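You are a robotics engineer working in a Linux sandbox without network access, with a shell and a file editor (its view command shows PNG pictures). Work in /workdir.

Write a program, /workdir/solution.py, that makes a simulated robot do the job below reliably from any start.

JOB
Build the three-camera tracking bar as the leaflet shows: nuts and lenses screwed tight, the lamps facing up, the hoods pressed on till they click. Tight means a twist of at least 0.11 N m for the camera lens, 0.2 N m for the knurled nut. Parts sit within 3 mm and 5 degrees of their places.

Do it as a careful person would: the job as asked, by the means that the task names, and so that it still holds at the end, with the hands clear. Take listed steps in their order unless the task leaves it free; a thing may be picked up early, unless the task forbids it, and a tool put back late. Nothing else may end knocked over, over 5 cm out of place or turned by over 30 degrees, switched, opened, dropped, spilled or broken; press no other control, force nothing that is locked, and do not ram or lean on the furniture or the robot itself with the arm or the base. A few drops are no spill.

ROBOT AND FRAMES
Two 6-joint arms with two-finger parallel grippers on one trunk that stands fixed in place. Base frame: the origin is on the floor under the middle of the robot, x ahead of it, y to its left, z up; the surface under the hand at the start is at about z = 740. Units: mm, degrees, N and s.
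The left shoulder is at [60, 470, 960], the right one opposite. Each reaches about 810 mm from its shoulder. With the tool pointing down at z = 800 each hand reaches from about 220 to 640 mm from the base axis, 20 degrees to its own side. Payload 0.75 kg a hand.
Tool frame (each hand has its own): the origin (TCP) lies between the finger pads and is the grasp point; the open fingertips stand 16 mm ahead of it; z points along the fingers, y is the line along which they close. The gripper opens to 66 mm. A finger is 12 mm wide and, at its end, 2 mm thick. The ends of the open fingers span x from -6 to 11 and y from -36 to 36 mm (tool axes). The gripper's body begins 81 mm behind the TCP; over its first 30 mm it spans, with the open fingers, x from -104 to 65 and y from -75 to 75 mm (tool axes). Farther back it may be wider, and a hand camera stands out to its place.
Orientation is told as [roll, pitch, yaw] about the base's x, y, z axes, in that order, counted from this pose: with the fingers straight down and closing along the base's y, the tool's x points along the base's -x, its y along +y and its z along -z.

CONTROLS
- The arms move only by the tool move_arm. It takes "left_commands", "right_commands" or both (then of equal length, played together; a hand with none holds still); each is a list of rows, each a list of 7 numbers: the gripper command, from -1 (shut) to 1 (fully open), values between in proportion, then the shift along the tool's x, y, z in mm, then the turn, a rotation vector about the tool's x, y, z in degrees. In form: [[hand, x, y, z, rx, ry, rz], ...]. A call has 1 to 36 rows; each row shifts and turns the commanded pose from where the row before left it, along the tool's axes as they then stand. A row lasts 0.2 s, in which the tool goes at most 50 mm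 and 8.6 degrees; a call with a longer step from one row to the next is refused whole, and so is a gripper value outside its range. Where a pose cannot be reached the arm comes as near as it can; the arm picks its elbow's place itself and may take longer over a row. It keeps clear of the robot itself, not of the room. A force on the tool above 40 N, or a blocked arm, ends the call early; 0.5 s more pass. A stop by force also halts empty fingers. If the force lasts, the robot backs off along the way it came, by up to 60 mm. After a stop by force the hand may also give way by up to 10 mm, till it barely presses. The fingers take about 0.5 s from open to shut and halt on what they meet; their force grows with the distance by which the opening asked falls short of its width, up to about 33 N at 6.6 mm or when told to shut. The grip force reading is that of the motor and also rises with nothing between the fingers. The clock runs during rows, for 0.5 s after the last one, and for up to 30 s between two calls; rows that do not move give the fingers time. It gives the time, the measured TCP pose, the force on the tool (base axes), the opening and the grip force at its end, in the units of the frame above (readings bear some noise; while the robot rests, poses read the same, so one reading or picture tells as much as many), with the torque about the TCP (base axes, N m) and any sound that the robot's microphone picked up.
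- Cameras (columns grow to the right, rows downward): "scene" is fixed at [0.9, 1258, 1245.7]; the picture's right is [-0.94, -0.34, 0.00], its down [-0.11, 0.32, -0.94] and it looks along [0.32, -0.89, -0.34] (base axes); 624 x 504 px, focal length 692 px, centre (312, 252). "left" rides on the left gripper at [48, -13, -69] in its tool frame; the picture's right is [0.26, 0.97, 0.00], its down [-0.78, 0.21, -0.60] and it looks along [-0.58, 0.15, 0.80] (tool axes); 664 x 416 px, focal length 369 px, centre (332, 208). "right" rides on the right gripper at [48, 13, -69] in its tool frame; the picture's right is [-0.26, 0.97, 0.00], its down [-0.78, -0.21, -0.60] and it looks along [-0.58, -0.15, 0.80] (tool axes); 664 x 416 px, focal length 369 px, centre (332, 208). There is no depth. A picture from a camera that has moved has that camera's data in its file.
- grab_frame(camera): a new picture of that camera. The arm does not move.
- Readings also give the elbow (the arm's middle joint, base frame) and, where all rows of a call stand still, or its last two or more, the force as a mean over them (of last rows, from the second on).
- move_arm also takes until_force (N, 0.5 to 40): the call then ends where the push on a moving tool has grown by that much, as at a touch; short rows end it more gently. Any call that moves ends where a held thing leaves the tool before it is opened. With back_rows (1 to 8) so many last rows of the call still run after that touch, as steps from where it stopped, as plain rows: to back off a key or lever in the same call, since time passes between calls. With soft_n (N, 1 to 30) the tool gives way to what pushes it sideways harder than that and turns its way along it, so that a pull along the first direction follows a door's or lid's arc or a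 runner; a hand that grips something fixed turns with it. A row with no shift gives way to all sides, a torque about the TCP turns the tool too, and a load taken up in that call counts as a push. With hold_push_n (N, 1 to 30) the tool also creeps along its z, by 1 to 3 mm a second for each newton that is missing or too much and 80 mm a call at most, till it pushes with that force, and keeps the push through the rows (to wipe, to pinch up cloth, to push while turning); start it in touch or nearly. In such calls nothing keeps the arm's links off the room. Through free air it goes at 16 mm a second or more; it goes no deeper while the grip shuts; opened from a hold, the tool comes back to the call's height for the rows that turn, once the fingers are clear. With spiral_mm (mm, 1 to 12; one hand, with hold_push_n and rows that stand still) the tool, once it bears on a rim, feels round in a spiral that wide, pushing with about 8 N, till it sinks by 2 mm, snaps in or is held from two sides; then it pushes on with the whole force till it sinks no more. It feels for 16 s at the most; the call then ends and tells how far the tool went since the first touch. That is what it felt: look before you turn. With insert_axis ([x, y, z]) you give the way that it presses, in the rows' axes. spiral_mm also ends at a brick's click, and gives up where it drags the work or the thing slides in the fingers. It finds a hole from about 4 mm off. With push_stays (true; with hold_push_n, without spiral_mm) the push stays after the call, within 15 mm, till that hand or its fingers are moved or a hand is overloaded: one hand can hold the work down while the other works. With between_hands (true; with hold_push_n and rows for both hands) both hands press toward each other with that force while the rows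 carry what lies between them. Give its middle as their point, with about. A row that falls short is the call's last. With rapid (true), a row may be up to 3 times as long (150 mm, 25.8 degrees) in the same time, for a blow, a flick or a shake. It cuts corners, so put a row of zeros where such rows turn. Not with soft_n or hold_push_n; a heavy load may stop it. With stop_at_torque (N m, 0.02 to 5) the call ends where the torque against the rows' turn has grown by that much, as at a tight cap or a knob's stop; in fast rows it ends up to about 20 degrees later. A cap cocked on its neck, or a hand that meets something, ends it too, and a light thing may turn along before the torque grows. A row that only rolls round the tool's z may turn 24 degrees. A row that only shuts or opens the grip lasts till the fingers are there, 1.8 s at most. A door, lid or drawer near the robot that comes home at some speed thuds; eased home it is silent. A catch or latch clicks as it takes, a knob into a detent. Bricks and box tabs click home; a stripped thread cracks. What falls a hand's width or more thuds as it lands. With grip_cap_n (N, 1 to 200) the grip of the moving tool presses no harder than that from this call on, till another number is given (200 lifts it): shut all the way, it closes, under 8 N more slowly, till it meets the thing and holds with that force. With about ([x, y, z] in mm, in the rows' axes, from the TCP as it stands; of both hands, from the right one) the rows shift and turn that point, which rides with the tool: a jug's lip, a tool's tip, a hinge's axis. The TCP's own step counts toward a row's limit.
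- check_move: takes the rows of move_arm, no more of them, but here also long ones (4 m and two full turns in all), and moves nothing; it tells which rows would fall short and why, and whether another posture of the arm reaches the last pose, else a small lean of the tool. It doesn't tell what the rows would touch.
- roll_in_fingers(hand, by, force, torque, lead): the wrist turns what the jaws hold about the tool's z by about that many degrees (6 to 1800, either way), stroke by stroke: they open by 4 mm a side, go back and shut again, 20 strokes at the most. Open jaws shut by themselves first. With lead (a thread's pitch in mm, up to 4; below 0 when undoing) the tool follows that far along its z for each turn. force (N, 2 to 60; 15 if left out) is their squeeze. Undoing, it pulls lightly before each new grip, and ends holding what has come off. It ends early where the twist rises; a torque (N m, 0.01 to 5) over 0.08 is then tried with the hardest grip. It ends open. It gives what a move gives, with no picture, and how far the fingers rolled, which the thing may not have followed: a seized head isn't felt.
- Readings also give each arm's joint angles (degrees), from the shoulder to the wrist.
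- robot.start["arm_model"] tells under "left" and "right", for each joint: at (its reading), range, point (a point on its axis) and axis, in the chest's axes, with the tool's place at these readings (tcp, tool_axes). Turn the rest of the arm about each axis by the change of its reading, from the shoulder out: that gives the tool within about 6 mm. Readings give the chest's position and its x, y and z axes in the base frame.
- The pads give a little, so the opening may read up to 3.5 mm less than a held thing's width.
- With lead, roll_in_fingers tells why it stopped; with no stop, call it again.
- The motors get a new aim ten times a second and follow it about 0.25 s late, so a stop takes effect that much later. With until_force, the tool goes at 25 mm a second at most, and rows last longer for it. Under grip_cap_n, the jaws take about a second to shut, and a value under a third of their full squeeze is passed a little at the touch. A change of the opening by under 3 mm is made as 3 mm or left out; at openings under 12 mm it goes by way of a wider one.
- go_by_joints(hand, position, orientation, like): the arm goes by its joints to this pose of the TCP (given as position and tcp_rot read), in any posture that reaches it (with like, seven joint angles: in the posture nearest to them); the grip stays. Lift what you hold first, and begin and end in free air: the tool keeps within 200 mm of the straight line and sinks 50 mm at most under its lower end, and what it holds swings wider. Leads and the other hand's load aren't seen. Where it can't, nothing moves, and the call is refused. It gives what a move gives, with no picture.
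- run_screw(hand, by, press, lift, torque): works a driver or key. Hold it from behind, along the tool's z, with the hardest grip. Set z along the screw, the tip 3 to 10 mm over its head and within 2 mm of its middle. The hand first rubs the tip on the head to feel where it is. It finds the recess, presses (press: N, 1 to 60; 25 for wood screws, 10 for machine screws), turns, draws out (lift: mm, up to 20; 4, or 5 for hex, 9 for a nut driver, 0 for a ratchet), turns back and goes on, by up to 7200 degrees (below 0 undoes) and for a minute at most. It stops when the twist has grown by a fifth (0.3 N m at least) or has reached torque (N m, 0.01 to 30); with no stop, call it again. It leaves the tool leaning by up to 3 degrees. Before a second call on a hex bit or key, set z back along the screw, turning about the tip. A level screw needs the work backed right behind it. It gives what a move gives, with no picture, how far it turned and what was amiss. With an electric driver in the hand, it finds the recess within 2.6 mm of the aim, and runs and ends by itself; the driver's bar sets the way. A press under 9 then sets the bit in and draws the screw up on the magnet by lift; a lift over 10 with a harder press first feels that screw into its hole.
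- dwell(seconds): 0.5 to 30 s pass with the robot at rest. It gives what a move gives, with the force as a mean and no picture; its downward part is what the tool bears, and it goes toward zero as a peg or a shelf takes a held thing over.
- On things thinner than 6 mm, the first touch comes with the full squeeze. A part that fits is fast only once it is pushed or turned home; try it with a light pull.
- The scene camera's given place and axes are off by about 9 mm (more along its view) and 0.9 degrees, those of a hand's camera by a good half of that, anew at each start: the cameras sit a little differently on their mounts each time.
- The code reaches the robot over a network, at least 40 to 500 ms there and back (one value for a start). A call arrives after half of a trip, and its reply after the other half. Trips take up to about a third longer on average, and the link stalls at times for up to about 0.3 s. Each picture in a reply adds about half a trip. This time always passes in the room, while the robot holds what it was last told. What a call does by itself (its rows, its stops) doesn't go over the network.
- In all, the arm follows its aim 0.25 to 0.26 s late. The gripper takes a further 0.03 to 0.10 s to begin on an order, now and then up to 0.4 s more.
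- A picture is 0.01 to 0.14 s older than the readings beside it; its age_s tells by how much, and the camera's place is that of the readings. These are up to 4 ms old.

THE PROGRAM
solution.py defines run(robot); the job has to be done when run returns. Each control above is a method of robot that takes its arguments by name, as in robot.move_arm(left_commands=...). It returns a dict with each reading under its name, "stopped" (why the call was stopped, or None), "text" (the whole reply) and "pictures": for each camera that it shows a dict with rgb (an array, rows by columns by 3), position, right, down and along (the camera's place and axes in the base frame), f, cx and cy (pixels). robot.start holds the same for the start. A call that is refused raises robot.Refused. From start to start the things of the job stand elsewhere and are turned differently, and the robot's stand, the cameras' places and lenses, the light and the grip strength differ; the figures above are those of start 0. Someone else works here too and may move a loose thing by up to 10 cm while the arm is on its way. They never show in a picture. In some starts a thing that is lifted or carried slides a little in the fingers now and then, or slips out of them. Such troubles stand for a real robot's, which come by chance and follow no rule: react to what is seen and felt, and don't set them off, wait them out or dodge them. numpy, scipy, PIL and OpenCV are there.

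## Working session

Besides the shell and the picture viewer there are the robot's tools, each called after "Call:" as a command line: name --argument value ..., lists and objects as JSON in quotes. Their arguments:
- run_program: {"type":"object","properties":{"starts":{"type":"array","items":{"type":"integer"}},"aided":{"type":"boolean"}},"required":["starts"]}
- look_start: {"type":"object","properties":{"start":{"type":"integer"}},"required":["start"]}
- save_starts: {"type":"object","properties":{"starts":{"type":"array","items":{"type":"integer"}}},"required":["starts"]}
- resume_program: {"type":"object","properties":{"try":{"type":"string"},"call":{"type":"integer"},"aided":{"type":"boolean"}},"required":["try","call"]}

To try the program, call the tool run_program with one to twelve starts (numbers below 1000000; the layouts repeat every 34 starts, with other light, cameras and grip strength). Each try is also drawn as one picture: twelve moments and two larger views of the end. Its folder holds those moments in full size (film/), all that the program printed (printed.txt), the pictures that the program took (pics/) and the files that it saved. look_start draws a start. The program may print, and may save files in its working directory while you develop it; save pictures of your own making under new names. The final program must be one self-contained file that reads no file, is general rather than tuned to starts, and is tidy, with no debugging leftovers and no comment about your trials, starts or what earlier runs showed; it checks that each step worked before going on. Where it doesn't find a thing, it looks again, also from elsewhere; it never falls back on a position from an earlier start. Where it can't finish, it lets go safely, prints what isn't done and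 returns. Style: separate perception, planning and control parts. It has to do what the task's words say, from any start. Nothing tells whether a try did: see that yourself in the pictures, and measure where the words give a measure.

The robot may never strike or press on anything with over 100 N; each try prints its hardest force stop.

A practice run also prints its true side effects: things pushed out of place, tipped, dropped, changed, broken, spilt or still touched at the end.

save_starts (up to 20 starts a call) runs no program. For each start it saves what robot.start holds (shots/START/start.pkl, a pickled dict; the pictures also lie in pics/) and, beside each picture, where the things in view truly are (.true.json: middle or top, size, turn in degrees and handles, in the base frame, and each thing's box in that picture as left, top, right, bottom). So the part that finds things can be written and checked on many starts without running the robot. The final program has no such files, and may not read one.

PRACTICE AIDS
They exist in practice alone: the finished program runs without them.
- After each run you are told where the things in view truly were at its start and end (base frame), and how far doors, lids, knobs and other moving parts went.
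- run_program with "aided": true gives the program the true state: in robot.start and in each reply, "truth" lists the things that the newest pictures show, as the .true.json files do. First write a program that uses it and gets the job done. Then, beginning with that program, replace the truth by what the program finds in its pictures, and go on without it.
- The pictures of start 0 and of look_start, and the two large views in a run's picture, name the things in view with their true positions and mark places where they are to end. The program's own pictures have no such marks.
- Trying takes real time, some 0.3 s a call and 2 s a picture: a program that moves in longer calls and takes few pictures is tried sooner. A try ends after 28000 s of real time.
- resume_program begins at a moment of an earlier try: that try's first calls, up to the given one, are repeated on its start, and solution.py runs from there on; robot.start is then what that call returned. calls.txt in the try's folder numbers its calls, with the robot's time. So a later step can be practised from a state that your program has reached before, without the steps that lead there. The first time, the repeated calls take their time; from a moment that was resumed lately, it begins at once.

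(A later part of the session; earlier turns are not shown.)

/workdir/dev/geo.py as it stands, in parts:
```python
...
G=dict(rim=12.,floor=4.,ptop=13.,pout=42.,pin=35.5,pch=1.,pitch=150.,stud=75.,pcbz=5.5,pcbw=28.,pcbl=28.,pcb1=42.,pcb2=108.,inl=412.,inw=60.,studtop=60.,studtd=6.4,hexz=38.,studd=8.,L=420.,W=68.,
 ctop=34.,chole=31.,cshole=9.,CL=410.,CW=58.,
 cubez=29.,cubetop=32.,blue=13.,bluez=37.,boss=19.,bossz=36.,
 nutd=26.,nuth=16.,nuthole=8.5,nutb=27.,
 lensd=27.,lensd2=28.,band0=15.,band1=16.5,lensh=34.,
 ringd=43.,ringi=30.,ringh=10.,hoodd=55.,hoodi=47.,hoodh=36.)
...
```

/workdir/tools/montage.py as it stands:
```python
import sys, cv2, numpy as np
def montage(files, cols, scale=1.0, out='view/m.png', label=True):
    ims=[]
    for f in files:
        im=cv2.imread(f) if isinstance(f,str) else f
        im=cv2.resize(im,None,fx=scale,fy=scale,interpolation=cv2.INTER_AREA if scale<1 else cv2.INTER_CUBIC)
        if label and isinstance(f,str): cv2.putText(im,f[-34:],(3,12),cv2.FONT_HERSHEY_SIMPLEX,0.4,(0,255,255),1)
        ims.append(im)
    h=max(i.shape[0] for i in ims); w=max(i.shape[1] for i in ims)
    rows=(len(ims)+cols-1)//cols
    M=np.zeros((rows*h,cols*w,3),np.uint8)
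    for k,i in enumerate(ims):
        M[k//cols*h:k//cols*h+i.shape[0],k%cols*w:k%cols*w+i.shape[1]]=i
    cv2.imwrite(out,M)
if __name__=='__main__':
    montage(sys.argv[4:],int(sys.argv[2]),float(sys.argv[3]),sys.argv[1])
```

```bash
cd /workdir; cat dev/t4.py dev/t6.py; python -c "
import pickle
print(pickle.load(open('dev/G.pkl','rb')))
d=pickle.load(open('shots/0/start.pkl','rb'))
print(d.keys()); print(d['text']); print(d['arm_model'])
"; ls start0/pics runs/005_start0 runs/005_start0/pics | head -80; ls view
```

```text
from geo import *
from base import Kin,IDX,rpy
out=pickle.load(open('dev/kin.pkl','rb'))
def solve(model,rows,flex,verbose=True,sd=(0.3,0.1)):
    K=Kin(model);rows=[r for r in rows if r['fit'].support>0.8 and r['fit'].count>250]
    for r in rows:
        r['qq']=K.ik(r['tool'],r['q']);T,J=K.fk(r['qq'],True);r['J']=J
        # gravity levers: wrist-centre & tool
        w=T[:3,3]-200*T[:3,2];
        r['lev']=np.array([0,np.hypot(w[0]-60,w[1]-model['point'][0][1])/500,abs(J[2,2]-J[2,4])/300,J[2,3]/200,J[2,4]/200,0])
        C=np.linalg.inv(r['fit'].information+1e-6*np.eye(6))*0.5**2
        A=adjoint(inverse(r['fit'].pose)@inverse(r['nom'])@r['tool']);r['L']=np.linalg.cholesky(np.linalg.inv(C+A@spread(*sd)@A.T)).T
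    mount=inverse(rows[0]['tool'])@rows[0]['nom']
    def pred(x,r): return K.fk(r['qq']+x[:6]+(x[15:21]*r['lev'] if flex else 0))@mount@nudge(np.r_[x[6:9],np.radians(x[9:12])])
    def Wt(x,r): return r['W']@nudge([x[12],x[13],0,0,0,np.radians(x[14])])
    def res(x):
        return np.concatenate([r['L']@step_of(inverse(r['fit'].pose)@inverse(pred(x,r))@Wt(x,r)) for r in rows]+[x[:6]/3,x[6:9]/3,x[9:12]/.4,x[12:14]/.3,x[14:15]/.3,x[15:]/1.])
    s=optimize.least_squares(res,np.zeros(21));x=s.x
    E=[];Q=[]
    for r in rows:
        c=Wt(x,r)@inverse(r['fit'].pose);p=pred(x,r);m=inverse(mount@nudge(np.r_[x[6:9],np.radians(x[9:12])]));c=c@m;p=p@m
        e=np.r_[c[:3,3]-p[:3,3],rotvec_of(c[:3,:3]@p[:3,:3].T)];Q.append(np.degrees(np.linalg.solve(r['J'],e)));e[3:]*=57.3;E.append(e)
    print(' off',x[:6],'cam',x[6:12],'flex',x[15:] if flex else '');print('    res',np.std(E,0),'joint',np.std(Q,0),'cost',round(s.cost))
    return x,np.array(Q)
for k,(model,rows) in out.items():
    print(k,end='');x,Q=solve(model,rows,True)
print(Q)
from geofit import *
import geofit
from base import rpy
F=dict(xa=0.,xb=10.5,zt=16.,y0=0.,s1=0.3,s2=0.25,s3=0.3,th=2.,sy=0.,s4=0.0)
class Fing(Shape):
    def __init__(s,g,w):
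        super().__init__((LIGHT,-1));s.g=g
        for d in(-1,1):
            y=w/2+g['y0'];L=40
            a=np.array([g['xa'],d*y,g['zt']]);b=np.array([g['xb'],d*y,g['zt']]);c=b+[0,d*g['th'],0]
            cue=(LIGHT,-1)
            s.line(a+[.7,0,0],b-[.7,0,0],(0,d,-1),cue,gap=.7)
            s.line(a+[0,0,-.5],a+L*np.array([-g['s1'],d*g['sy'],-1]),(1,d,0),cue,gap=1.5)
            s.line(c+[0,0,-.5],c+30*np.array([g['s2'],d*g['s3'],-1]),(-1,-d*.2,-.3),cue,gap=1.5)
def tool(r,h): return frame(rpy(r[h+'_tcp_rot']),r[h+'_position'])
def refine2(g,keys,obs,reaches,sig):
    for reach in reaches:
        H=np.diag(1/np.array(sig)**2.);b=np.zeros(len(keys));sup=[]
        for o in obs:
            pics,pose,guess,doubt=o
            for it in range(2):
                A=np.linalg.inv(doubt);a=A@step_of(inverse(pose)@guess);B=0;HH=0;bb=0;ss=[]
                for pic,w in pics:
                    e=Edges(pic,Fing(g,w),pose);off,cl=e.match(reach);_,J=e.jacobian(pose);D=[]
                    wt=cl.clip(0,1)*(cl>.2)/(1+(off/(reach/2))**2)**2;ss.append(np.mean(abs(off)<1))
                    A=A+J.T@(J*wt[:,None]);a=a+J.T@(wt*off)
                    if it:
                        for k in keys:
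                            eps=0.001 if k[0]=='s' else .03
                            e2=Edges(pic,Fing({**g,k:g[k]+eps},w),pose);d,i=cKDTree(np.c_[e2.points,e2.normals]).query(np.c_[e.points,e.normals])
                            D.append(np.where(d<0.2,((e2.pixels[i]-e.pixels)*e.normals).sum(1)/eps,0))
                        D=np.array(D).T;B=B+J.T@(D*wt[:,None]);HH=HH+D.T@(D*wt[:,None]);bb=bb+D.T@(wt*off)
                if not it: pose=o[1]=pose@nudge(np.linalg.solve(A,a))
            H+=HH-B.T@np.linalg.solve(A,B);b+=bb-B.T@np.linalg.solve(A,a);sup.append(np.mean(ss))
        for k,v in zip(keys,np.linalg.solve(H,b)): g[k]+=v
    sd=np.sqrt(np.diag(np.linalg.inv(H)));print(np.round(sup,2));print(', '.join(f'{k}={g[k]:.3f}({s:.3f})' for k,s in zip(keys,sd)))
obs=[];tag=[]
kin={(1,'left'):[.07,-2.82,.01],(1,'right'):[7.41,.34,8.88],(2,'left'):[-1.7,-3.15,-7.55],(2,'right'):[-3.34,-2.23,4.46],(3,'left'):[-8.66,5.03,6.86],(3,'right'):[0,-4.04,2.61],(4,'left'):[.26,5.09,-15.5],(4,'right'):[-2.32,-1.92,5.35],(5,'left'):[-3.23,.85,-2.87],(5,'right'):[-.18,-.96,-2.03],(6,'left'):[-.81,2.4,-8.76],(6,'right'):[1.45,.64,7.12]}
for s in range(1,7):
    log,S=shots(f'runs/006_start{s}')
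    for h in('left','right'):
        SS=[x for x in S if x[0]==h][24:];pics=[(SS[k][1],SS[k][2][h+'_opening']) for k in(4,0,1,2)]
        gs=inverse(pics[0][0].pose)@tool(SS[4][2],h);g2=shift(*-np.array(kin[s,h]))@gs
        A=adjoint(inverse(gs));obs.append([pics,g2,g2,A@spread(1.5,.35)@A.T]);tag.append((s,h,gs))
refine2(F,'xa xb s1 s2 s3 th'.split(),obs,(40,30,20,12,8,5),[1,1,.1,.1,.1,.5])
refine2(F,'xa xb s1 s2 s3 th y0 sy zt'.split(),obs,(5,4,3,3,2,2),[1,1,.1,.1,.1,.5,.5,.02,1])
for (s,h,gs),o in zip(tag,obs):
    x=step_of(gs@inverse(o[1]));print(s,h,x[:3],np.degrees(x[3:]),kin[s,h])
ims=[]
for o in obs[:2]:
    for pic,w in o[0][::3]:
        im=(255*(canvas(pic,1.4)/255.)**.5).astype('uint8');draw(im,pic,Fing(F,w),o[1],1.4,(0,0,255));ims.append(im)
montage(ims,2,1,'view/m.png')
{'rim': np.float64(13.22737555751838), 'floor': 4.0, 'ptop': np.float64(16.602863893919004), 'pout': np.float64(41.8673337258431), 'pin': np.float64(34.139454607557774), 'pch': np.float64(1.6993308240595428), 'pitch': 160.0, 'stud': 80, 'pcbz': np.float64(8.596489934009249), 'pcbw': np.float64(24.06618648510746), 'pcbl': np.float64(32.103097146980936), 'pcb1': np.float64(43.9625097603252), 'pcb2': np.float64(116.02510258235648), 'inl': 412.0, 'inw': 60.0, 'studtop': 60, 'studtd': np.float64(7.95825102173526), 'hexz': 38.0, 'studd': np.float64(8.340773926855848), 'L': np.float64(419.8086522582127), 'W': np.float64(68.02575947243585), 'ctop': np.float64(32.735601337285594), 'chole': np.float64(30.42388426459608), 'cshole': np.float64(8.518709762448468), 'CL': 410.0, 'CW': np.float64(57.723213826246244), 'cubez': np.float64(29.155985220322982), 'cubetop': 32.0, 'blue': np.float64(12.617275637575831), 'bluez': 37.0, 'boss': np.float64(19.71656725874504), 'bossz': np.float64(35.53972029137173),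 'nutd': np.float64(27.071778762427005), 'nuth': np.float64(12.694435692930993), 'nuthole': np.float64(8.51110404593897), 'nutb': 27.0, 'lensd': np.float64(25.97982953877438), 'lensd2': np.float64(26.687473613916733), 'band0': np.float64(13.736567526196188), 'band1': np.float64(15.774011165385328), 'lensh': 34.0, 'ringd': 43.0, 'ringi': np.float64(30.151016528944574), 'ringh': np.float64(10.682030826880242), 'hoodd': 55.0, 'hoodi': np.float64(47.863793178066445), 'hoodh': np.float64(35.4065919373476)}
dict_keys(['stopped', 'text', 't', 'left_position', 'left_tcp_rot', 'left_ft_force', 'left_moment', 'left_opening', 'left_finger_force', 'left_joint angles', 'left_elbow', 'right_position', 'right_tcp_rot', 'right_ft_force', 'right_moment', 'right_opening', 'right_finger_force', 'right_joint angles', 'right_elbow', 'chest position', 'chest axes', 'pictures', 'arm_model'])
t: 0.0
left_position: [388.0, 231.7, 1003.4]
left_tcp_rot: [0.7, 1.0, -0.2]
left_ft_force: [0.5, 0.2, 0.1]
left_moment: [0.06, -0.02, 0.01]
left_opening: 66.0
left_finger_force: 0.1
left_joint angles: [36.0, 10.4, 0.0, 87.6, 0.0, 83.3, 35.7]
left_elbow: [151.0, 403.9, 1243.9]
right_position: [286.7, -25.0, 1051.6]
right_tcp_rot: [-1.1, 0.6, 0.5]
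right_ft_force: [0.7, -0.7, 0.3]
right_moment: [-0.01, 0.02, 0.03]
right_opening: 66.0
right_finger_force: 0.1
right_joint angles: [63.0, 32.8, 0.0, 43.5, 0.1, 105.0, 62.4]
right_elbow: [157.1, -281.2, 1179.9]
chest position: [-0.0, -0.0, 959.9]
chest axes: [[1.0, 0.0, 0.0], [0.0, 1.0, 0.0], [0.0, 0.0, 1.0]]
{'left': {'at': [35.96, 10.37, 0.0, 87.6, 0.05, 83.3, 35.75], 'range': [[-175.0, 175.0], [-104.0, 70.0], [0.0, 0.0], [2.0, 178.0], [-175.0, 175.0], [-105.0, 126.0], [-175.0, 175.0]], 'point': [[60.0, 470.0, -48.0], [60.0, 470.0, 0.0], [60.0, 470.0, 0.0], [151.1, 403.9, 284.4], [311.4, 287.6, 256.7], [391.6, 229.4, 242.8], [389.7, 230.7, 138.1]], 'axis': [[0.0, 0.0, -1.0], [0.5873, 0.8094, 0.0], [0.0, 0.0, 0.0], [0.5873, 0.8094, 0.0], [-0.8016, 0.5816, 0.1386], [0.5872, 0.8095, -0.0008], [0.0185, -0.0124, 0.9998]], 'slides': [False, False, False, False, False, False, False], 'tcp': [388.0, 231.9, 43.1], 'tool_axes': [[-0.9998, 0.0028, 0.0177], [0.003, 0.9999, 0.0123], [-0.0177, 0.0124, -0.9998]]}, 'right': {'at': [62.98, 32.78, 0.0, 43.5, 0.08, 104.97, 62.44], 'range': [[-175.0, 175.0], [-104.0, 70.0], [0.0, 0.0], [2.0, 178.0], [-175.0, 175.0], [-105.0, 126.0], [-175.0, 175.0]], 'point': [[60.0, -470.0, -48.1], [60.0, -470.0, 0.0], [60.0, -470.0, 0.0], [156.5, -280.7, 220.0], [244.8, -107.6, 267.4], [288.9, -21.1, 291.2], [287.8, -23.1, 186.5]], 'axis': [[0.0, 0.0, 1.0], [-0.8909, 0.4543, 0.0], [0.0, 0.0, 0.0], [-0.8909, 0.4543, 0.0], [0.4413, 0.8654, 0.2373], [-0.891, 0.454, 0.0013], [-0.011, -0.0188, -0.9998]], 'slides': [False, False, False, False, False, False, False], 'tcp': [286.8, -24.8, 91.5], 'tool_axes': [[-0.9999, -0.0089, 0.0104], [-0.0091, 0.9998, -0.0187], [-0.0102, -0.0188, -0.9998]]}}
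runs/005_start0:
calls.txt
film
film.png
log.pkl
pics
printed.txt
solution.py

runs/005_start0/pics:
000_left.json
000_left.png
000_right.json
000_right.png
000_scene.json
000_scene.png
004_left.json
004_left.png
006_left.json
006_left.png
009_left.json
009_left.png
011_left.json
011_left.png
014_left.json
014_left.png
016_left.json
016_left.png
019_left.json
019_left.png
021_left.json
021_left.png
023_left.json
023_left.png
026_left.json
026_left.png
028_left.json
028_left.png
031_left.json
031_left.png
033_left.json
033_left.png
035_left.json
035_left.png
038_left.json
038_left.png
040_left.json
040_left.png
042_left.json
042_left.png
045_left.json
045_left.png
047_left.json
047_left.png
050_right.json
050_right.png
052_right.json
052_right.png
055_right.json
055_right.png
057_right.json
057_right.png
059_right.json
059_right.png
062_right.json
062_right.png

start0/pics:
000_left.json
000_left.png
000_right.json
000_right.png
000_scene.json
000_scene.png
l1.png
l2.png
m.png
m2.png
```

View /workdir/start0/pics/000_scene.png

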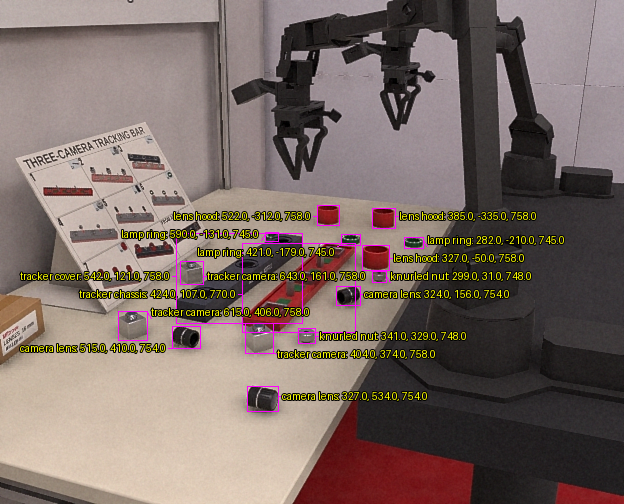

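View /workdir/view/l1.png

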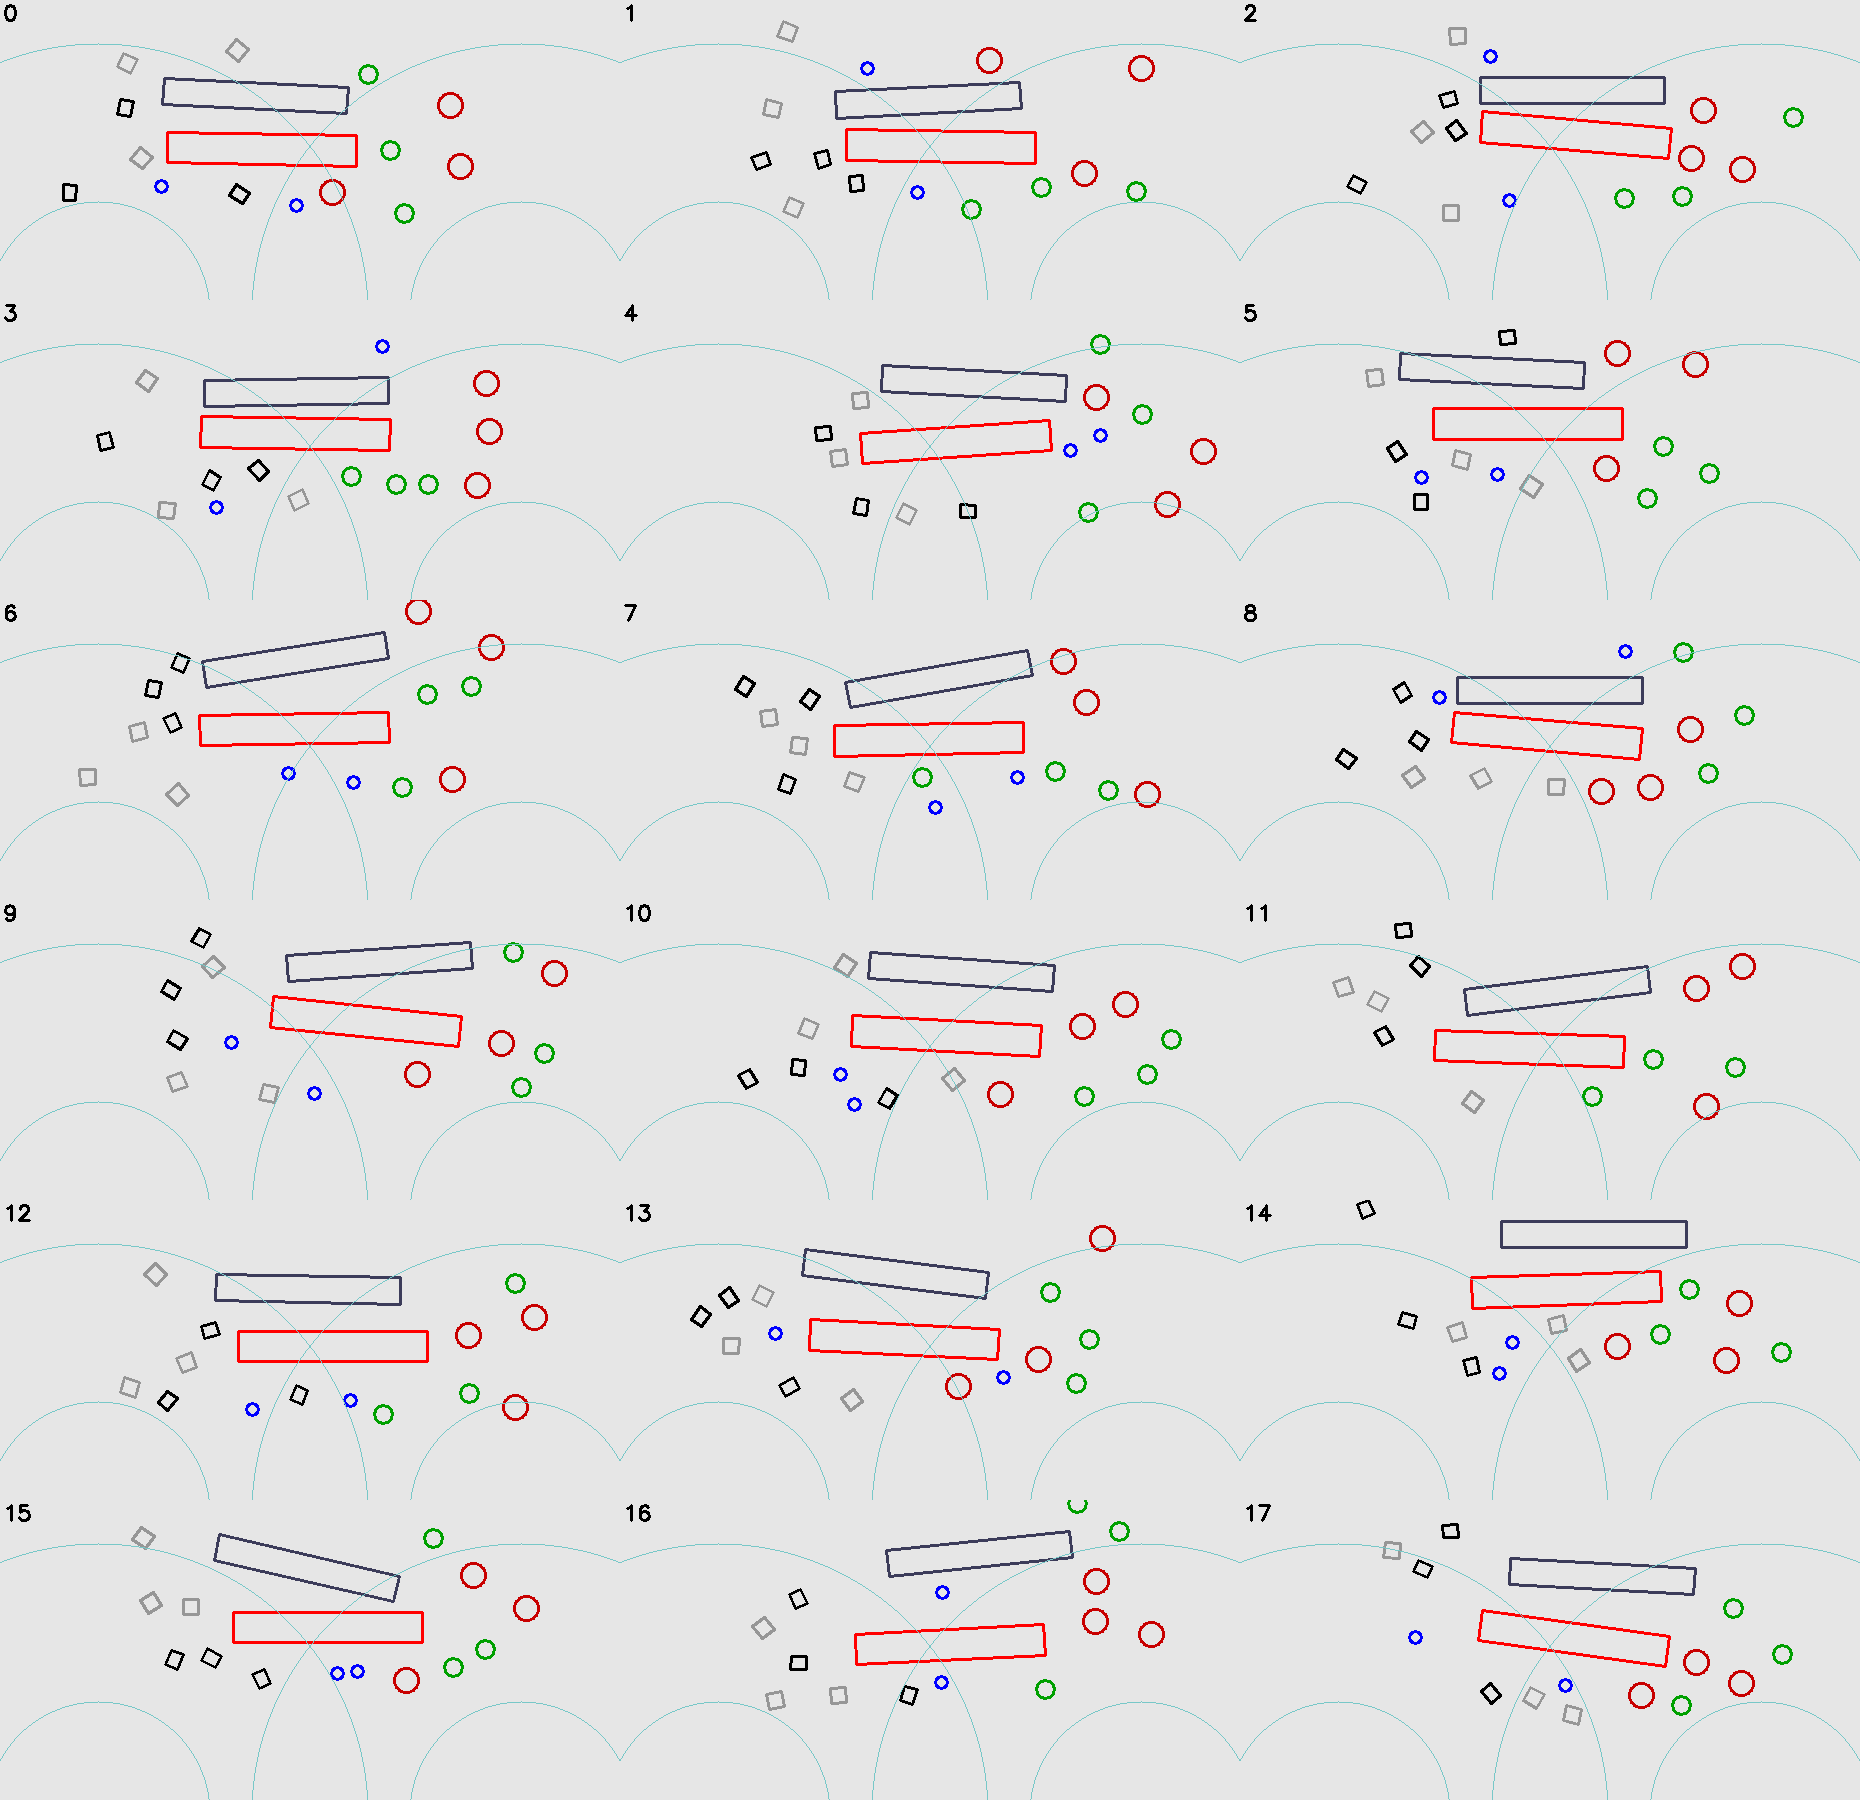

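```bash
cd /workdir; python tools/montage.py view/m.png 3 0.8 $(ls runs/005_start0/pics/0{04,06,09,11,14,16,19,21,23,26,28,31}_left.png); python tools/montage.py view/m2.png 3 0.8 $(ls runs/005_start0/pics/0{33,35,38,40,42,45,47}_left.png runs/005_start0/pics/0{50,52,55,57,59}_right.png); ls runs/004_start0/pics runs/003_start0/pics | grep png
```

```text
000_left.png
000_right.png
000_scene.png
002_left.png
004_left.png
006_left.png
009_left.png
011_left.png
013_left.png
015_left.png
016_scene.png
000_left.png
000_right.png
000_scene.png
```

View /workdir/view/m.png

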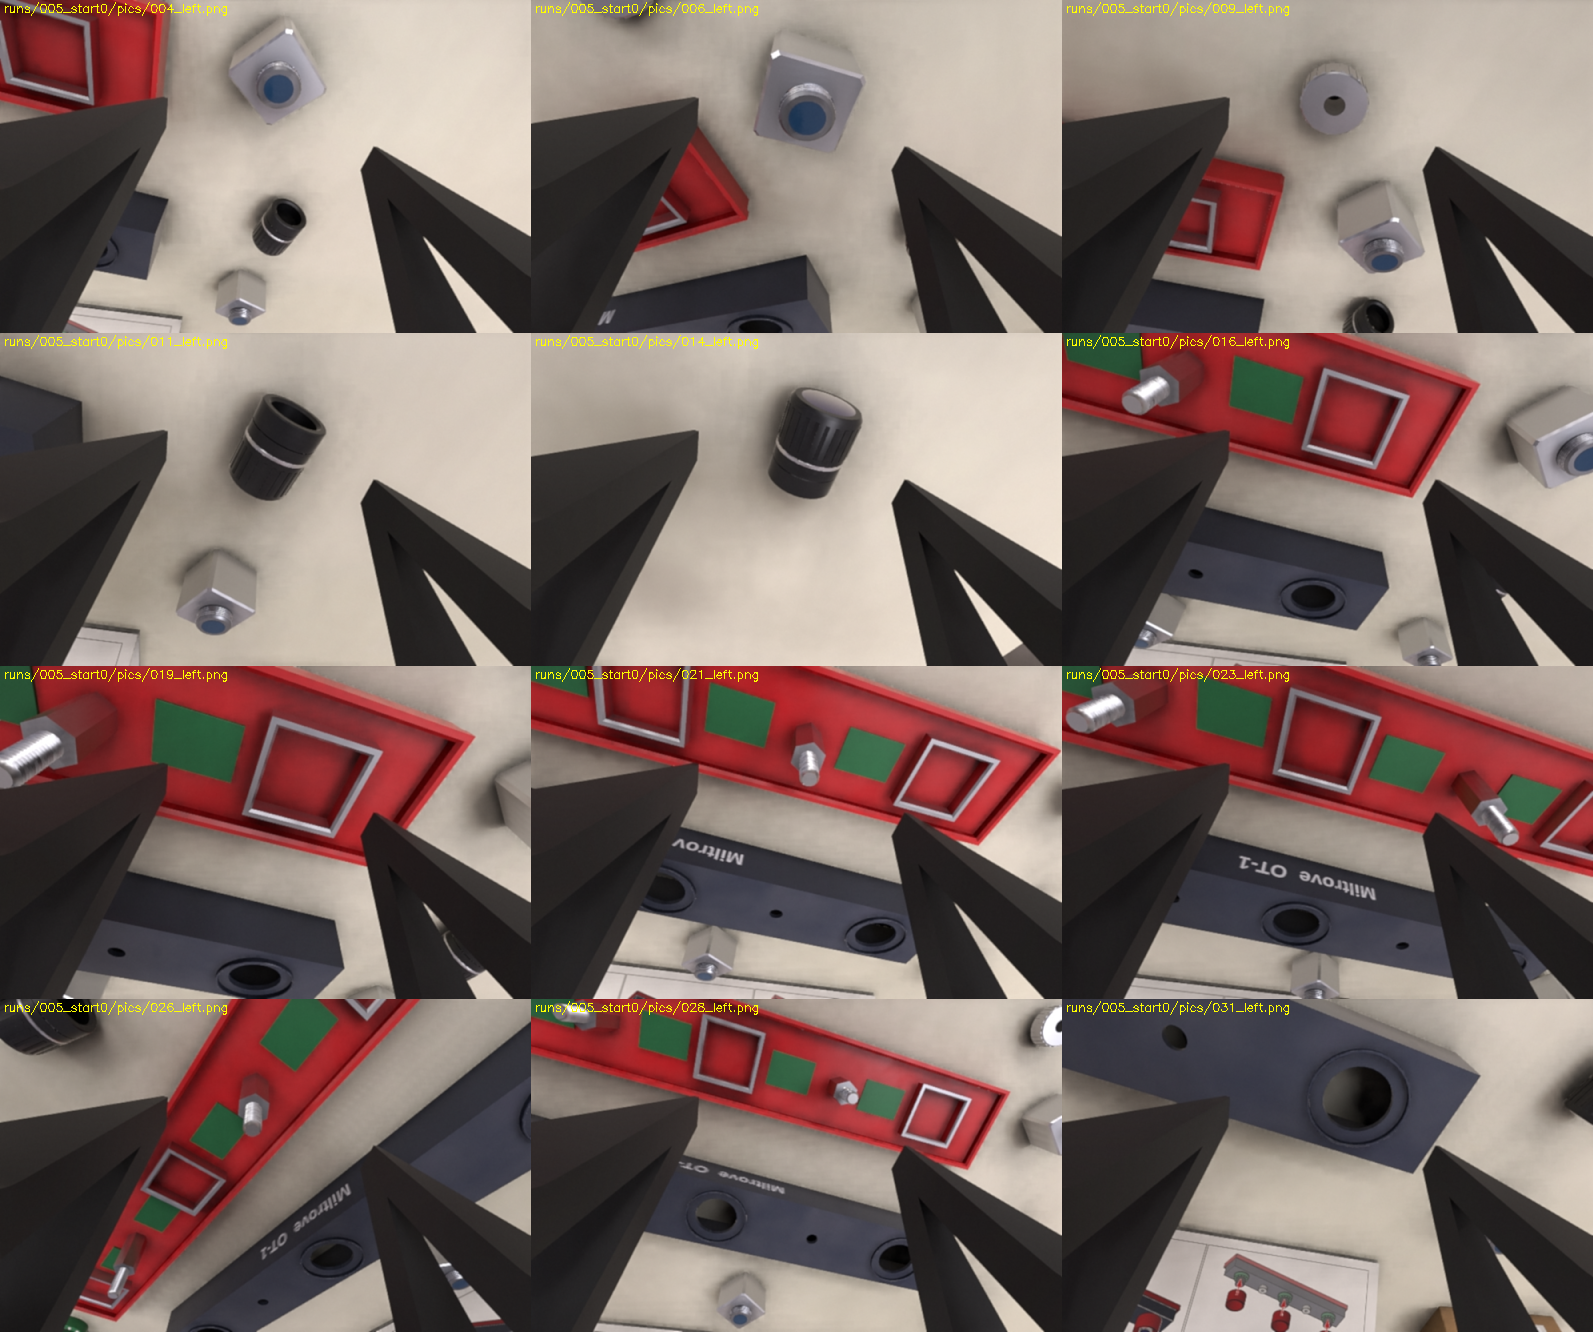

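View /workdir/view/m2.png

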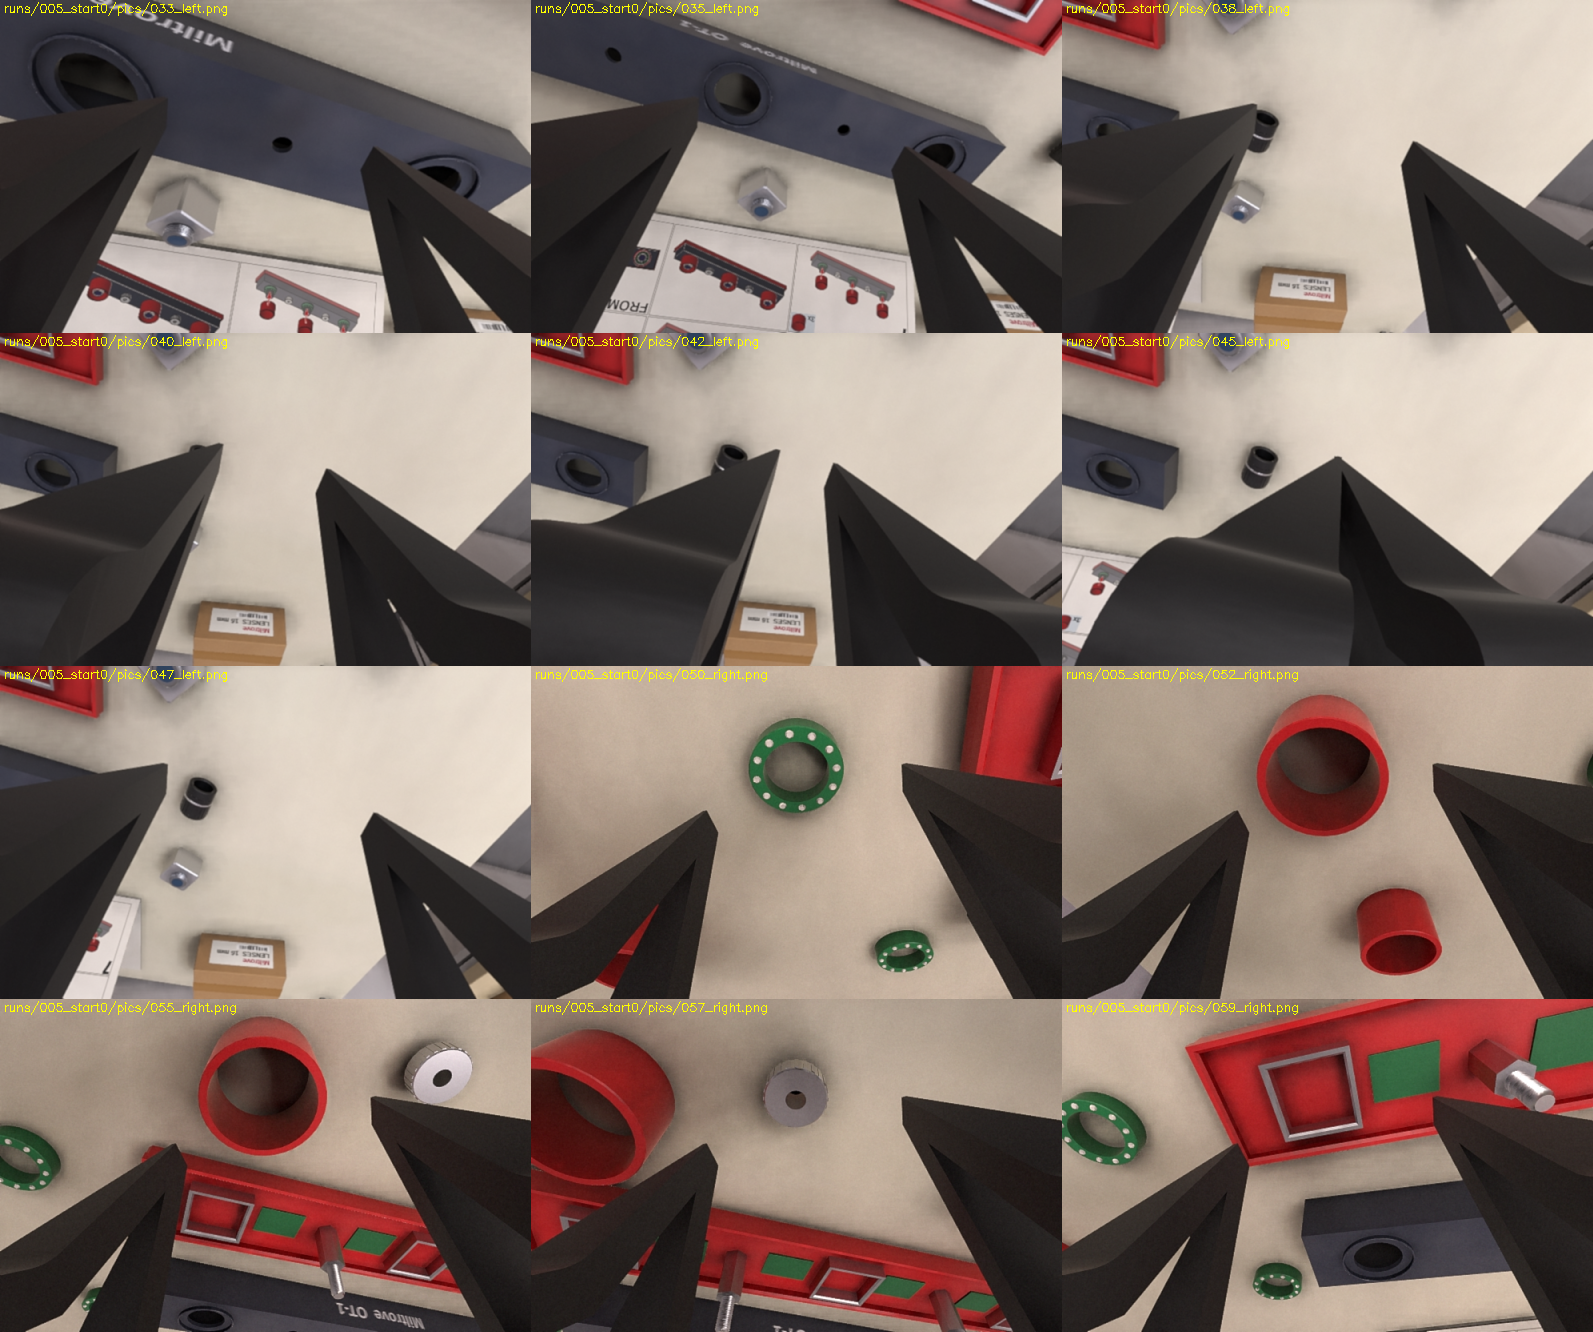

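```bash
cd /workdir; python - <<'E'
import cv2,glob,sys
sys.path.insert(0,'tools')
from montage import montage
fs=sorted(glob.glob('runs/004_start0/pics/0*_left.png'))[1:]
print(fs)
montage([cv2.imread(f)[::-1,::-1].copy() for f in fs],3,0.9,'view/m.png')
E
```

```text
[]Traceback (most recent call last):
  File "<stdin>", line 6, in <module>
  File "/workdir/tools/montage.py", line 9, in montage
    h=max(i.shape[0] for i in ims); w=max(i.shape[1] for i in ims)
ValueError: max() iterable argument is empty
```

View /workdir/view/m.png

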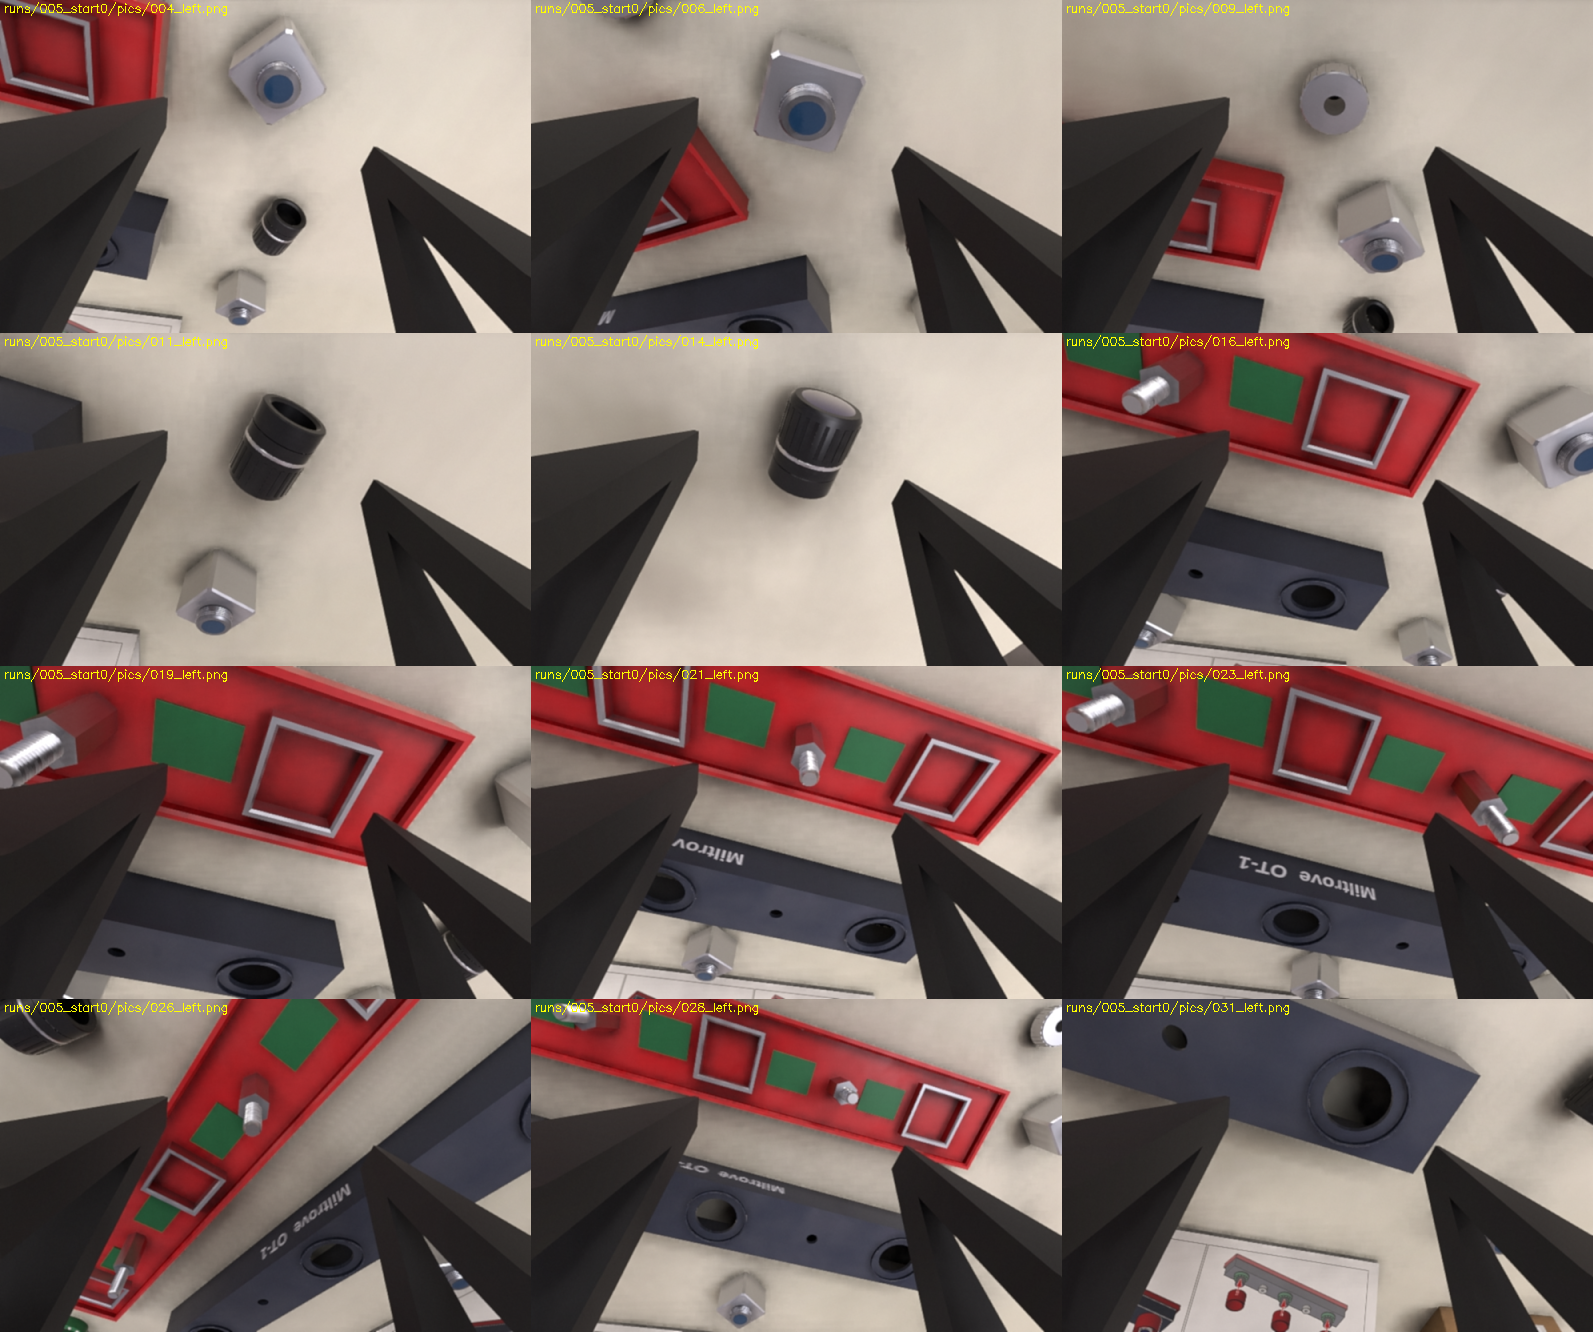

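```bash
cd /workdir; python - <<'E'
import cv2,glob,sys
sys.path.insert(0,'tools')
from montage import montage
fs=sorted(glob.glob('runs/003_start0/pics/0*_left.png'))[1:]
print(fs)
montage([cv2.imread(f)[::-1,::-1].copy() for f in fs[:4]],2,1.2,'view/m.png')
E
```

```text
['runs/003_start0/pics/002_left.png', 'runs/003_start0/pics/004_left.png', 'runs/003_start0/pics/006_left.png', 'runs/003_start0/pics/009_left.png', 'runs/003_start0/pics/011_left.png', 'runs/003_start0/pics/013_left.png', 'runs/003_start0/pics/015_left.png']
```

View /workdir/view/m.png

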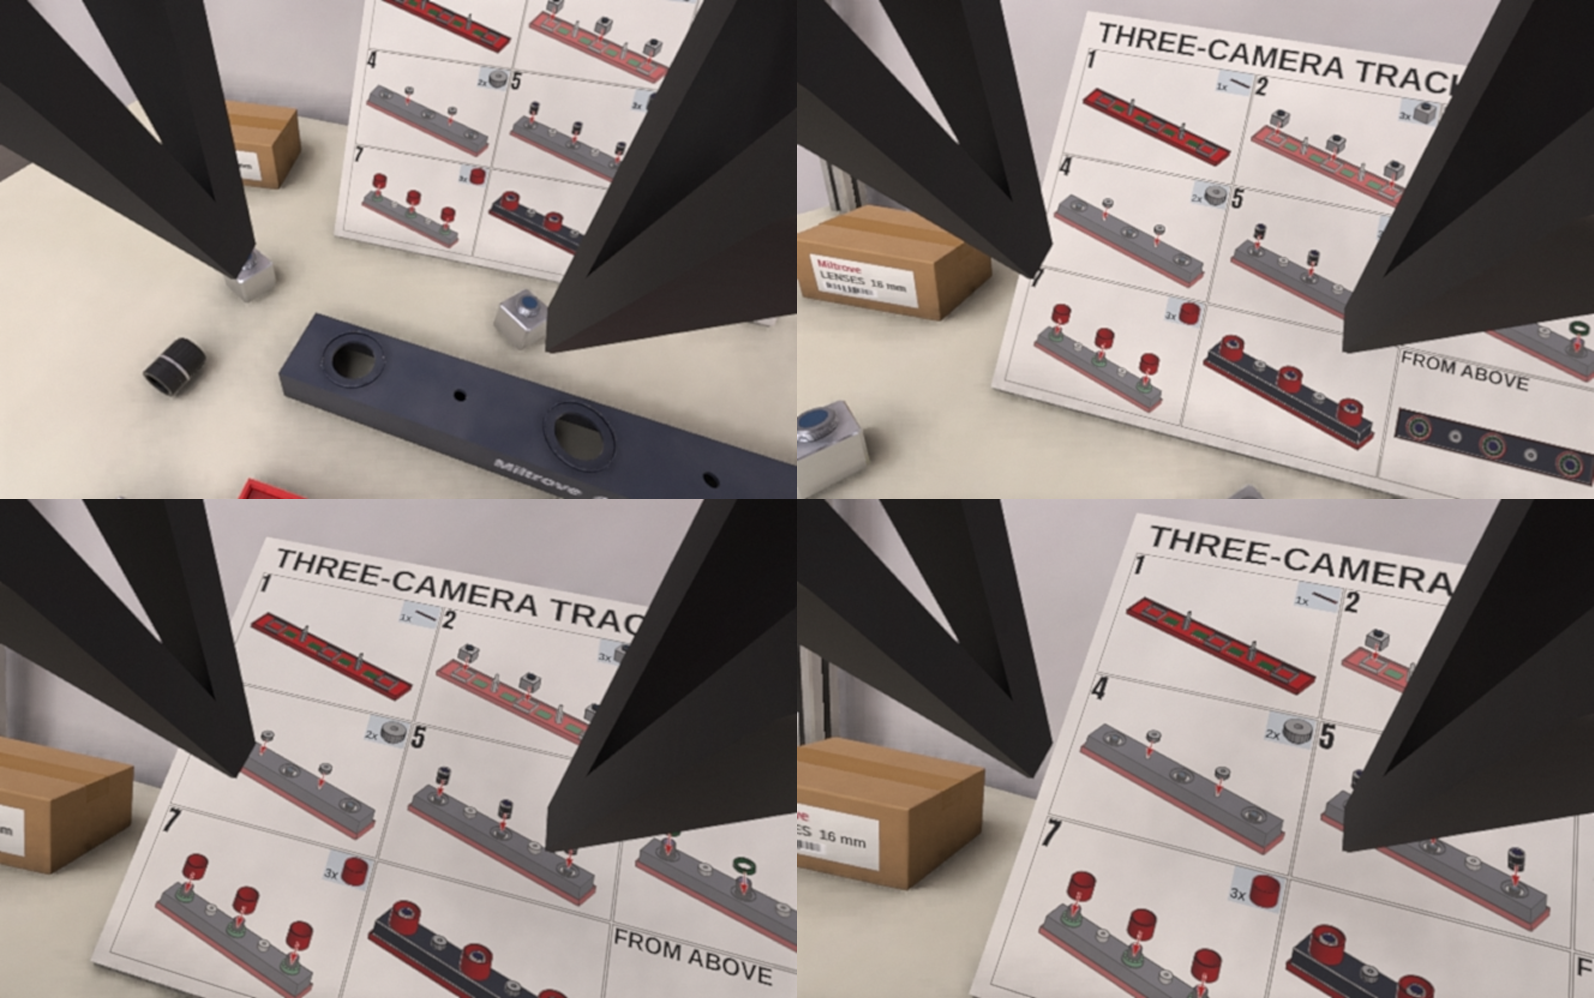

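```bash
cd /workdir; cat runs/007_start1/solution.py; cat runs/009_start1/solution.py; head -c 5000 runs/007_start1/printed.txt
```

```text
import sys; sys.path.insert(0,'/workdir/dev')
from base import *
def seq(a,Ts,**kw):
    rows=[];C=a.cmd
    for T in Ts:
        D=np.linalg.inv(C)@T;rows.append([float(v) for v in [a.g,*D[:3,3],*np.degrees(logR(D[:3,:3]))]]);C=T
    a.last=a.robot.move_arm(**{a.h+'_commands':rows},**kw);a.cmd=C
def run(robot):
    robot=Rec(robot);rng=np.random.default_rng(1);out=[]
    try:
        L=Simple(robot,'left');K=Kin(robot.start['arm_model']['left'])
        Simple(robot,'right').to([300,-400,1000],[0,0,0])
        base=np.array([.6,1.0,.9,.7,.7,.7])
        pats={'none':[],'c1':[1,-1]*3,'c1.5':[1.5,-1.5]*3,'c2':[2,-2]*3,'d2':[2,-2,1.7,-1.7,1.4,-1.4,1.2,-1.2,1,-1,.8,-.8],
          'd3':[3,-3,2.6,-2.6,2.2,-2.2,1.9,-1.9,1.6,-1.6,1.4,-1.4,1.2,-1.2,1,-1,.8,-.8],'slow':[1.5,1.5,-1.4,-1.4,1.3,1.3,-1.2,-1.2,1.1,1.1,-1,-1,.9,.9,-.8,-.8,.7,.7,-.6,-.6]}
        for P in ([420,30,880],[400,250,880]):
            for rep in range(5):
                for name,pat in pats.items():
                    L.to(P+rng.uniform(-25,25,3),rng.uniform(-4,4,3))
                    L.to(P+rng.uniform(-5,5,3),[0,0,0]);T=L.cmd;q0=K.ik(T,L.q())
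                    if pat: seq(L,[K.fk(q0+base*k*[1,1,-1,1,1,1]) for k in pat]+[T])
                    M=L.pose();out.append((name,P[1],K.ik(M,q0)-q0,M[:3,3]-T[:3,3]))
        pickle.dump(out,open('out.pkl','wb'))
    finally: robot.save()
import sys; sys.path.insert(0,'/workdir/dev')
from base import *
np.set_printoptions(precision=2,suppress=True,linewidth=200)
def run(robot):
    robot=Rec(robot);f=open('out.txt','w')
    L=Simple(robot,'left');K=Kin(robot.start['arm_model']['left'])
    def show(tag):
        r=L.last;q=L.q();qm=K.ik(L.pose(),q);qc=K.ik(L.cmd,q);_,J=K.fk(qm,True)
        print(tag,r['t'],'err',qm-qc,'dp',L.pose()[:3,3]-L.cmd[:3,3],'tau',(J[:3,:3].T@r['left_ft_force']/1000)[1:],file=f)
    P=np.array([400,200,900.])
    for d in([0,0,0],[0,0,-20],[0,0,0],[0,0,20],[0,0,0],[15,-12,0],[0,0,0],[-15,12,0],[0,0,0]):
        L.to(P+d,[0,0,0]);show(d)
        for s in(.5,.5,3):
            L.last=robot.dwell(seconds=s);show('   ')
    for d in([0,0,-20],[0,0,0],[0,0,20],[0,0,0],[15,-12,0],[0,0,0],[-15,12,0],[0,0,0]):
        L.to(P+d,[0,0,0],step=2,hold=2);show(('slow',d))
    f.close()
Traceback (most recent call last):
  File "solution.py", line 21, in run
    if pat: seq(L,[K.fk(q0+base*k*[1,1,-1,1,1,1]) for k in pat]+[T])
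            ~~~^^^^^^^^^^^^^^^^^^^^^^^^^^^^^^^^^^^^^^^^^^^^^^^^^^^^^
  File "solution.py", line 7, in seq
    a.last=a.robot.move_arm(**{a.h+'_commands':rows},**kw);a.cmd=C
           ~~~~~~~~~~~~~~~~^^^^^^^^^^^^^^^^^^^^^^^^^^^^^^^
  File "/workdir/dev/base.py", line 35, in f
    r=getattr(s.r,n)(**k);s.log.append((n,k,r));return r
Refused: row 2 steps farther than a row can; nothing moved
```

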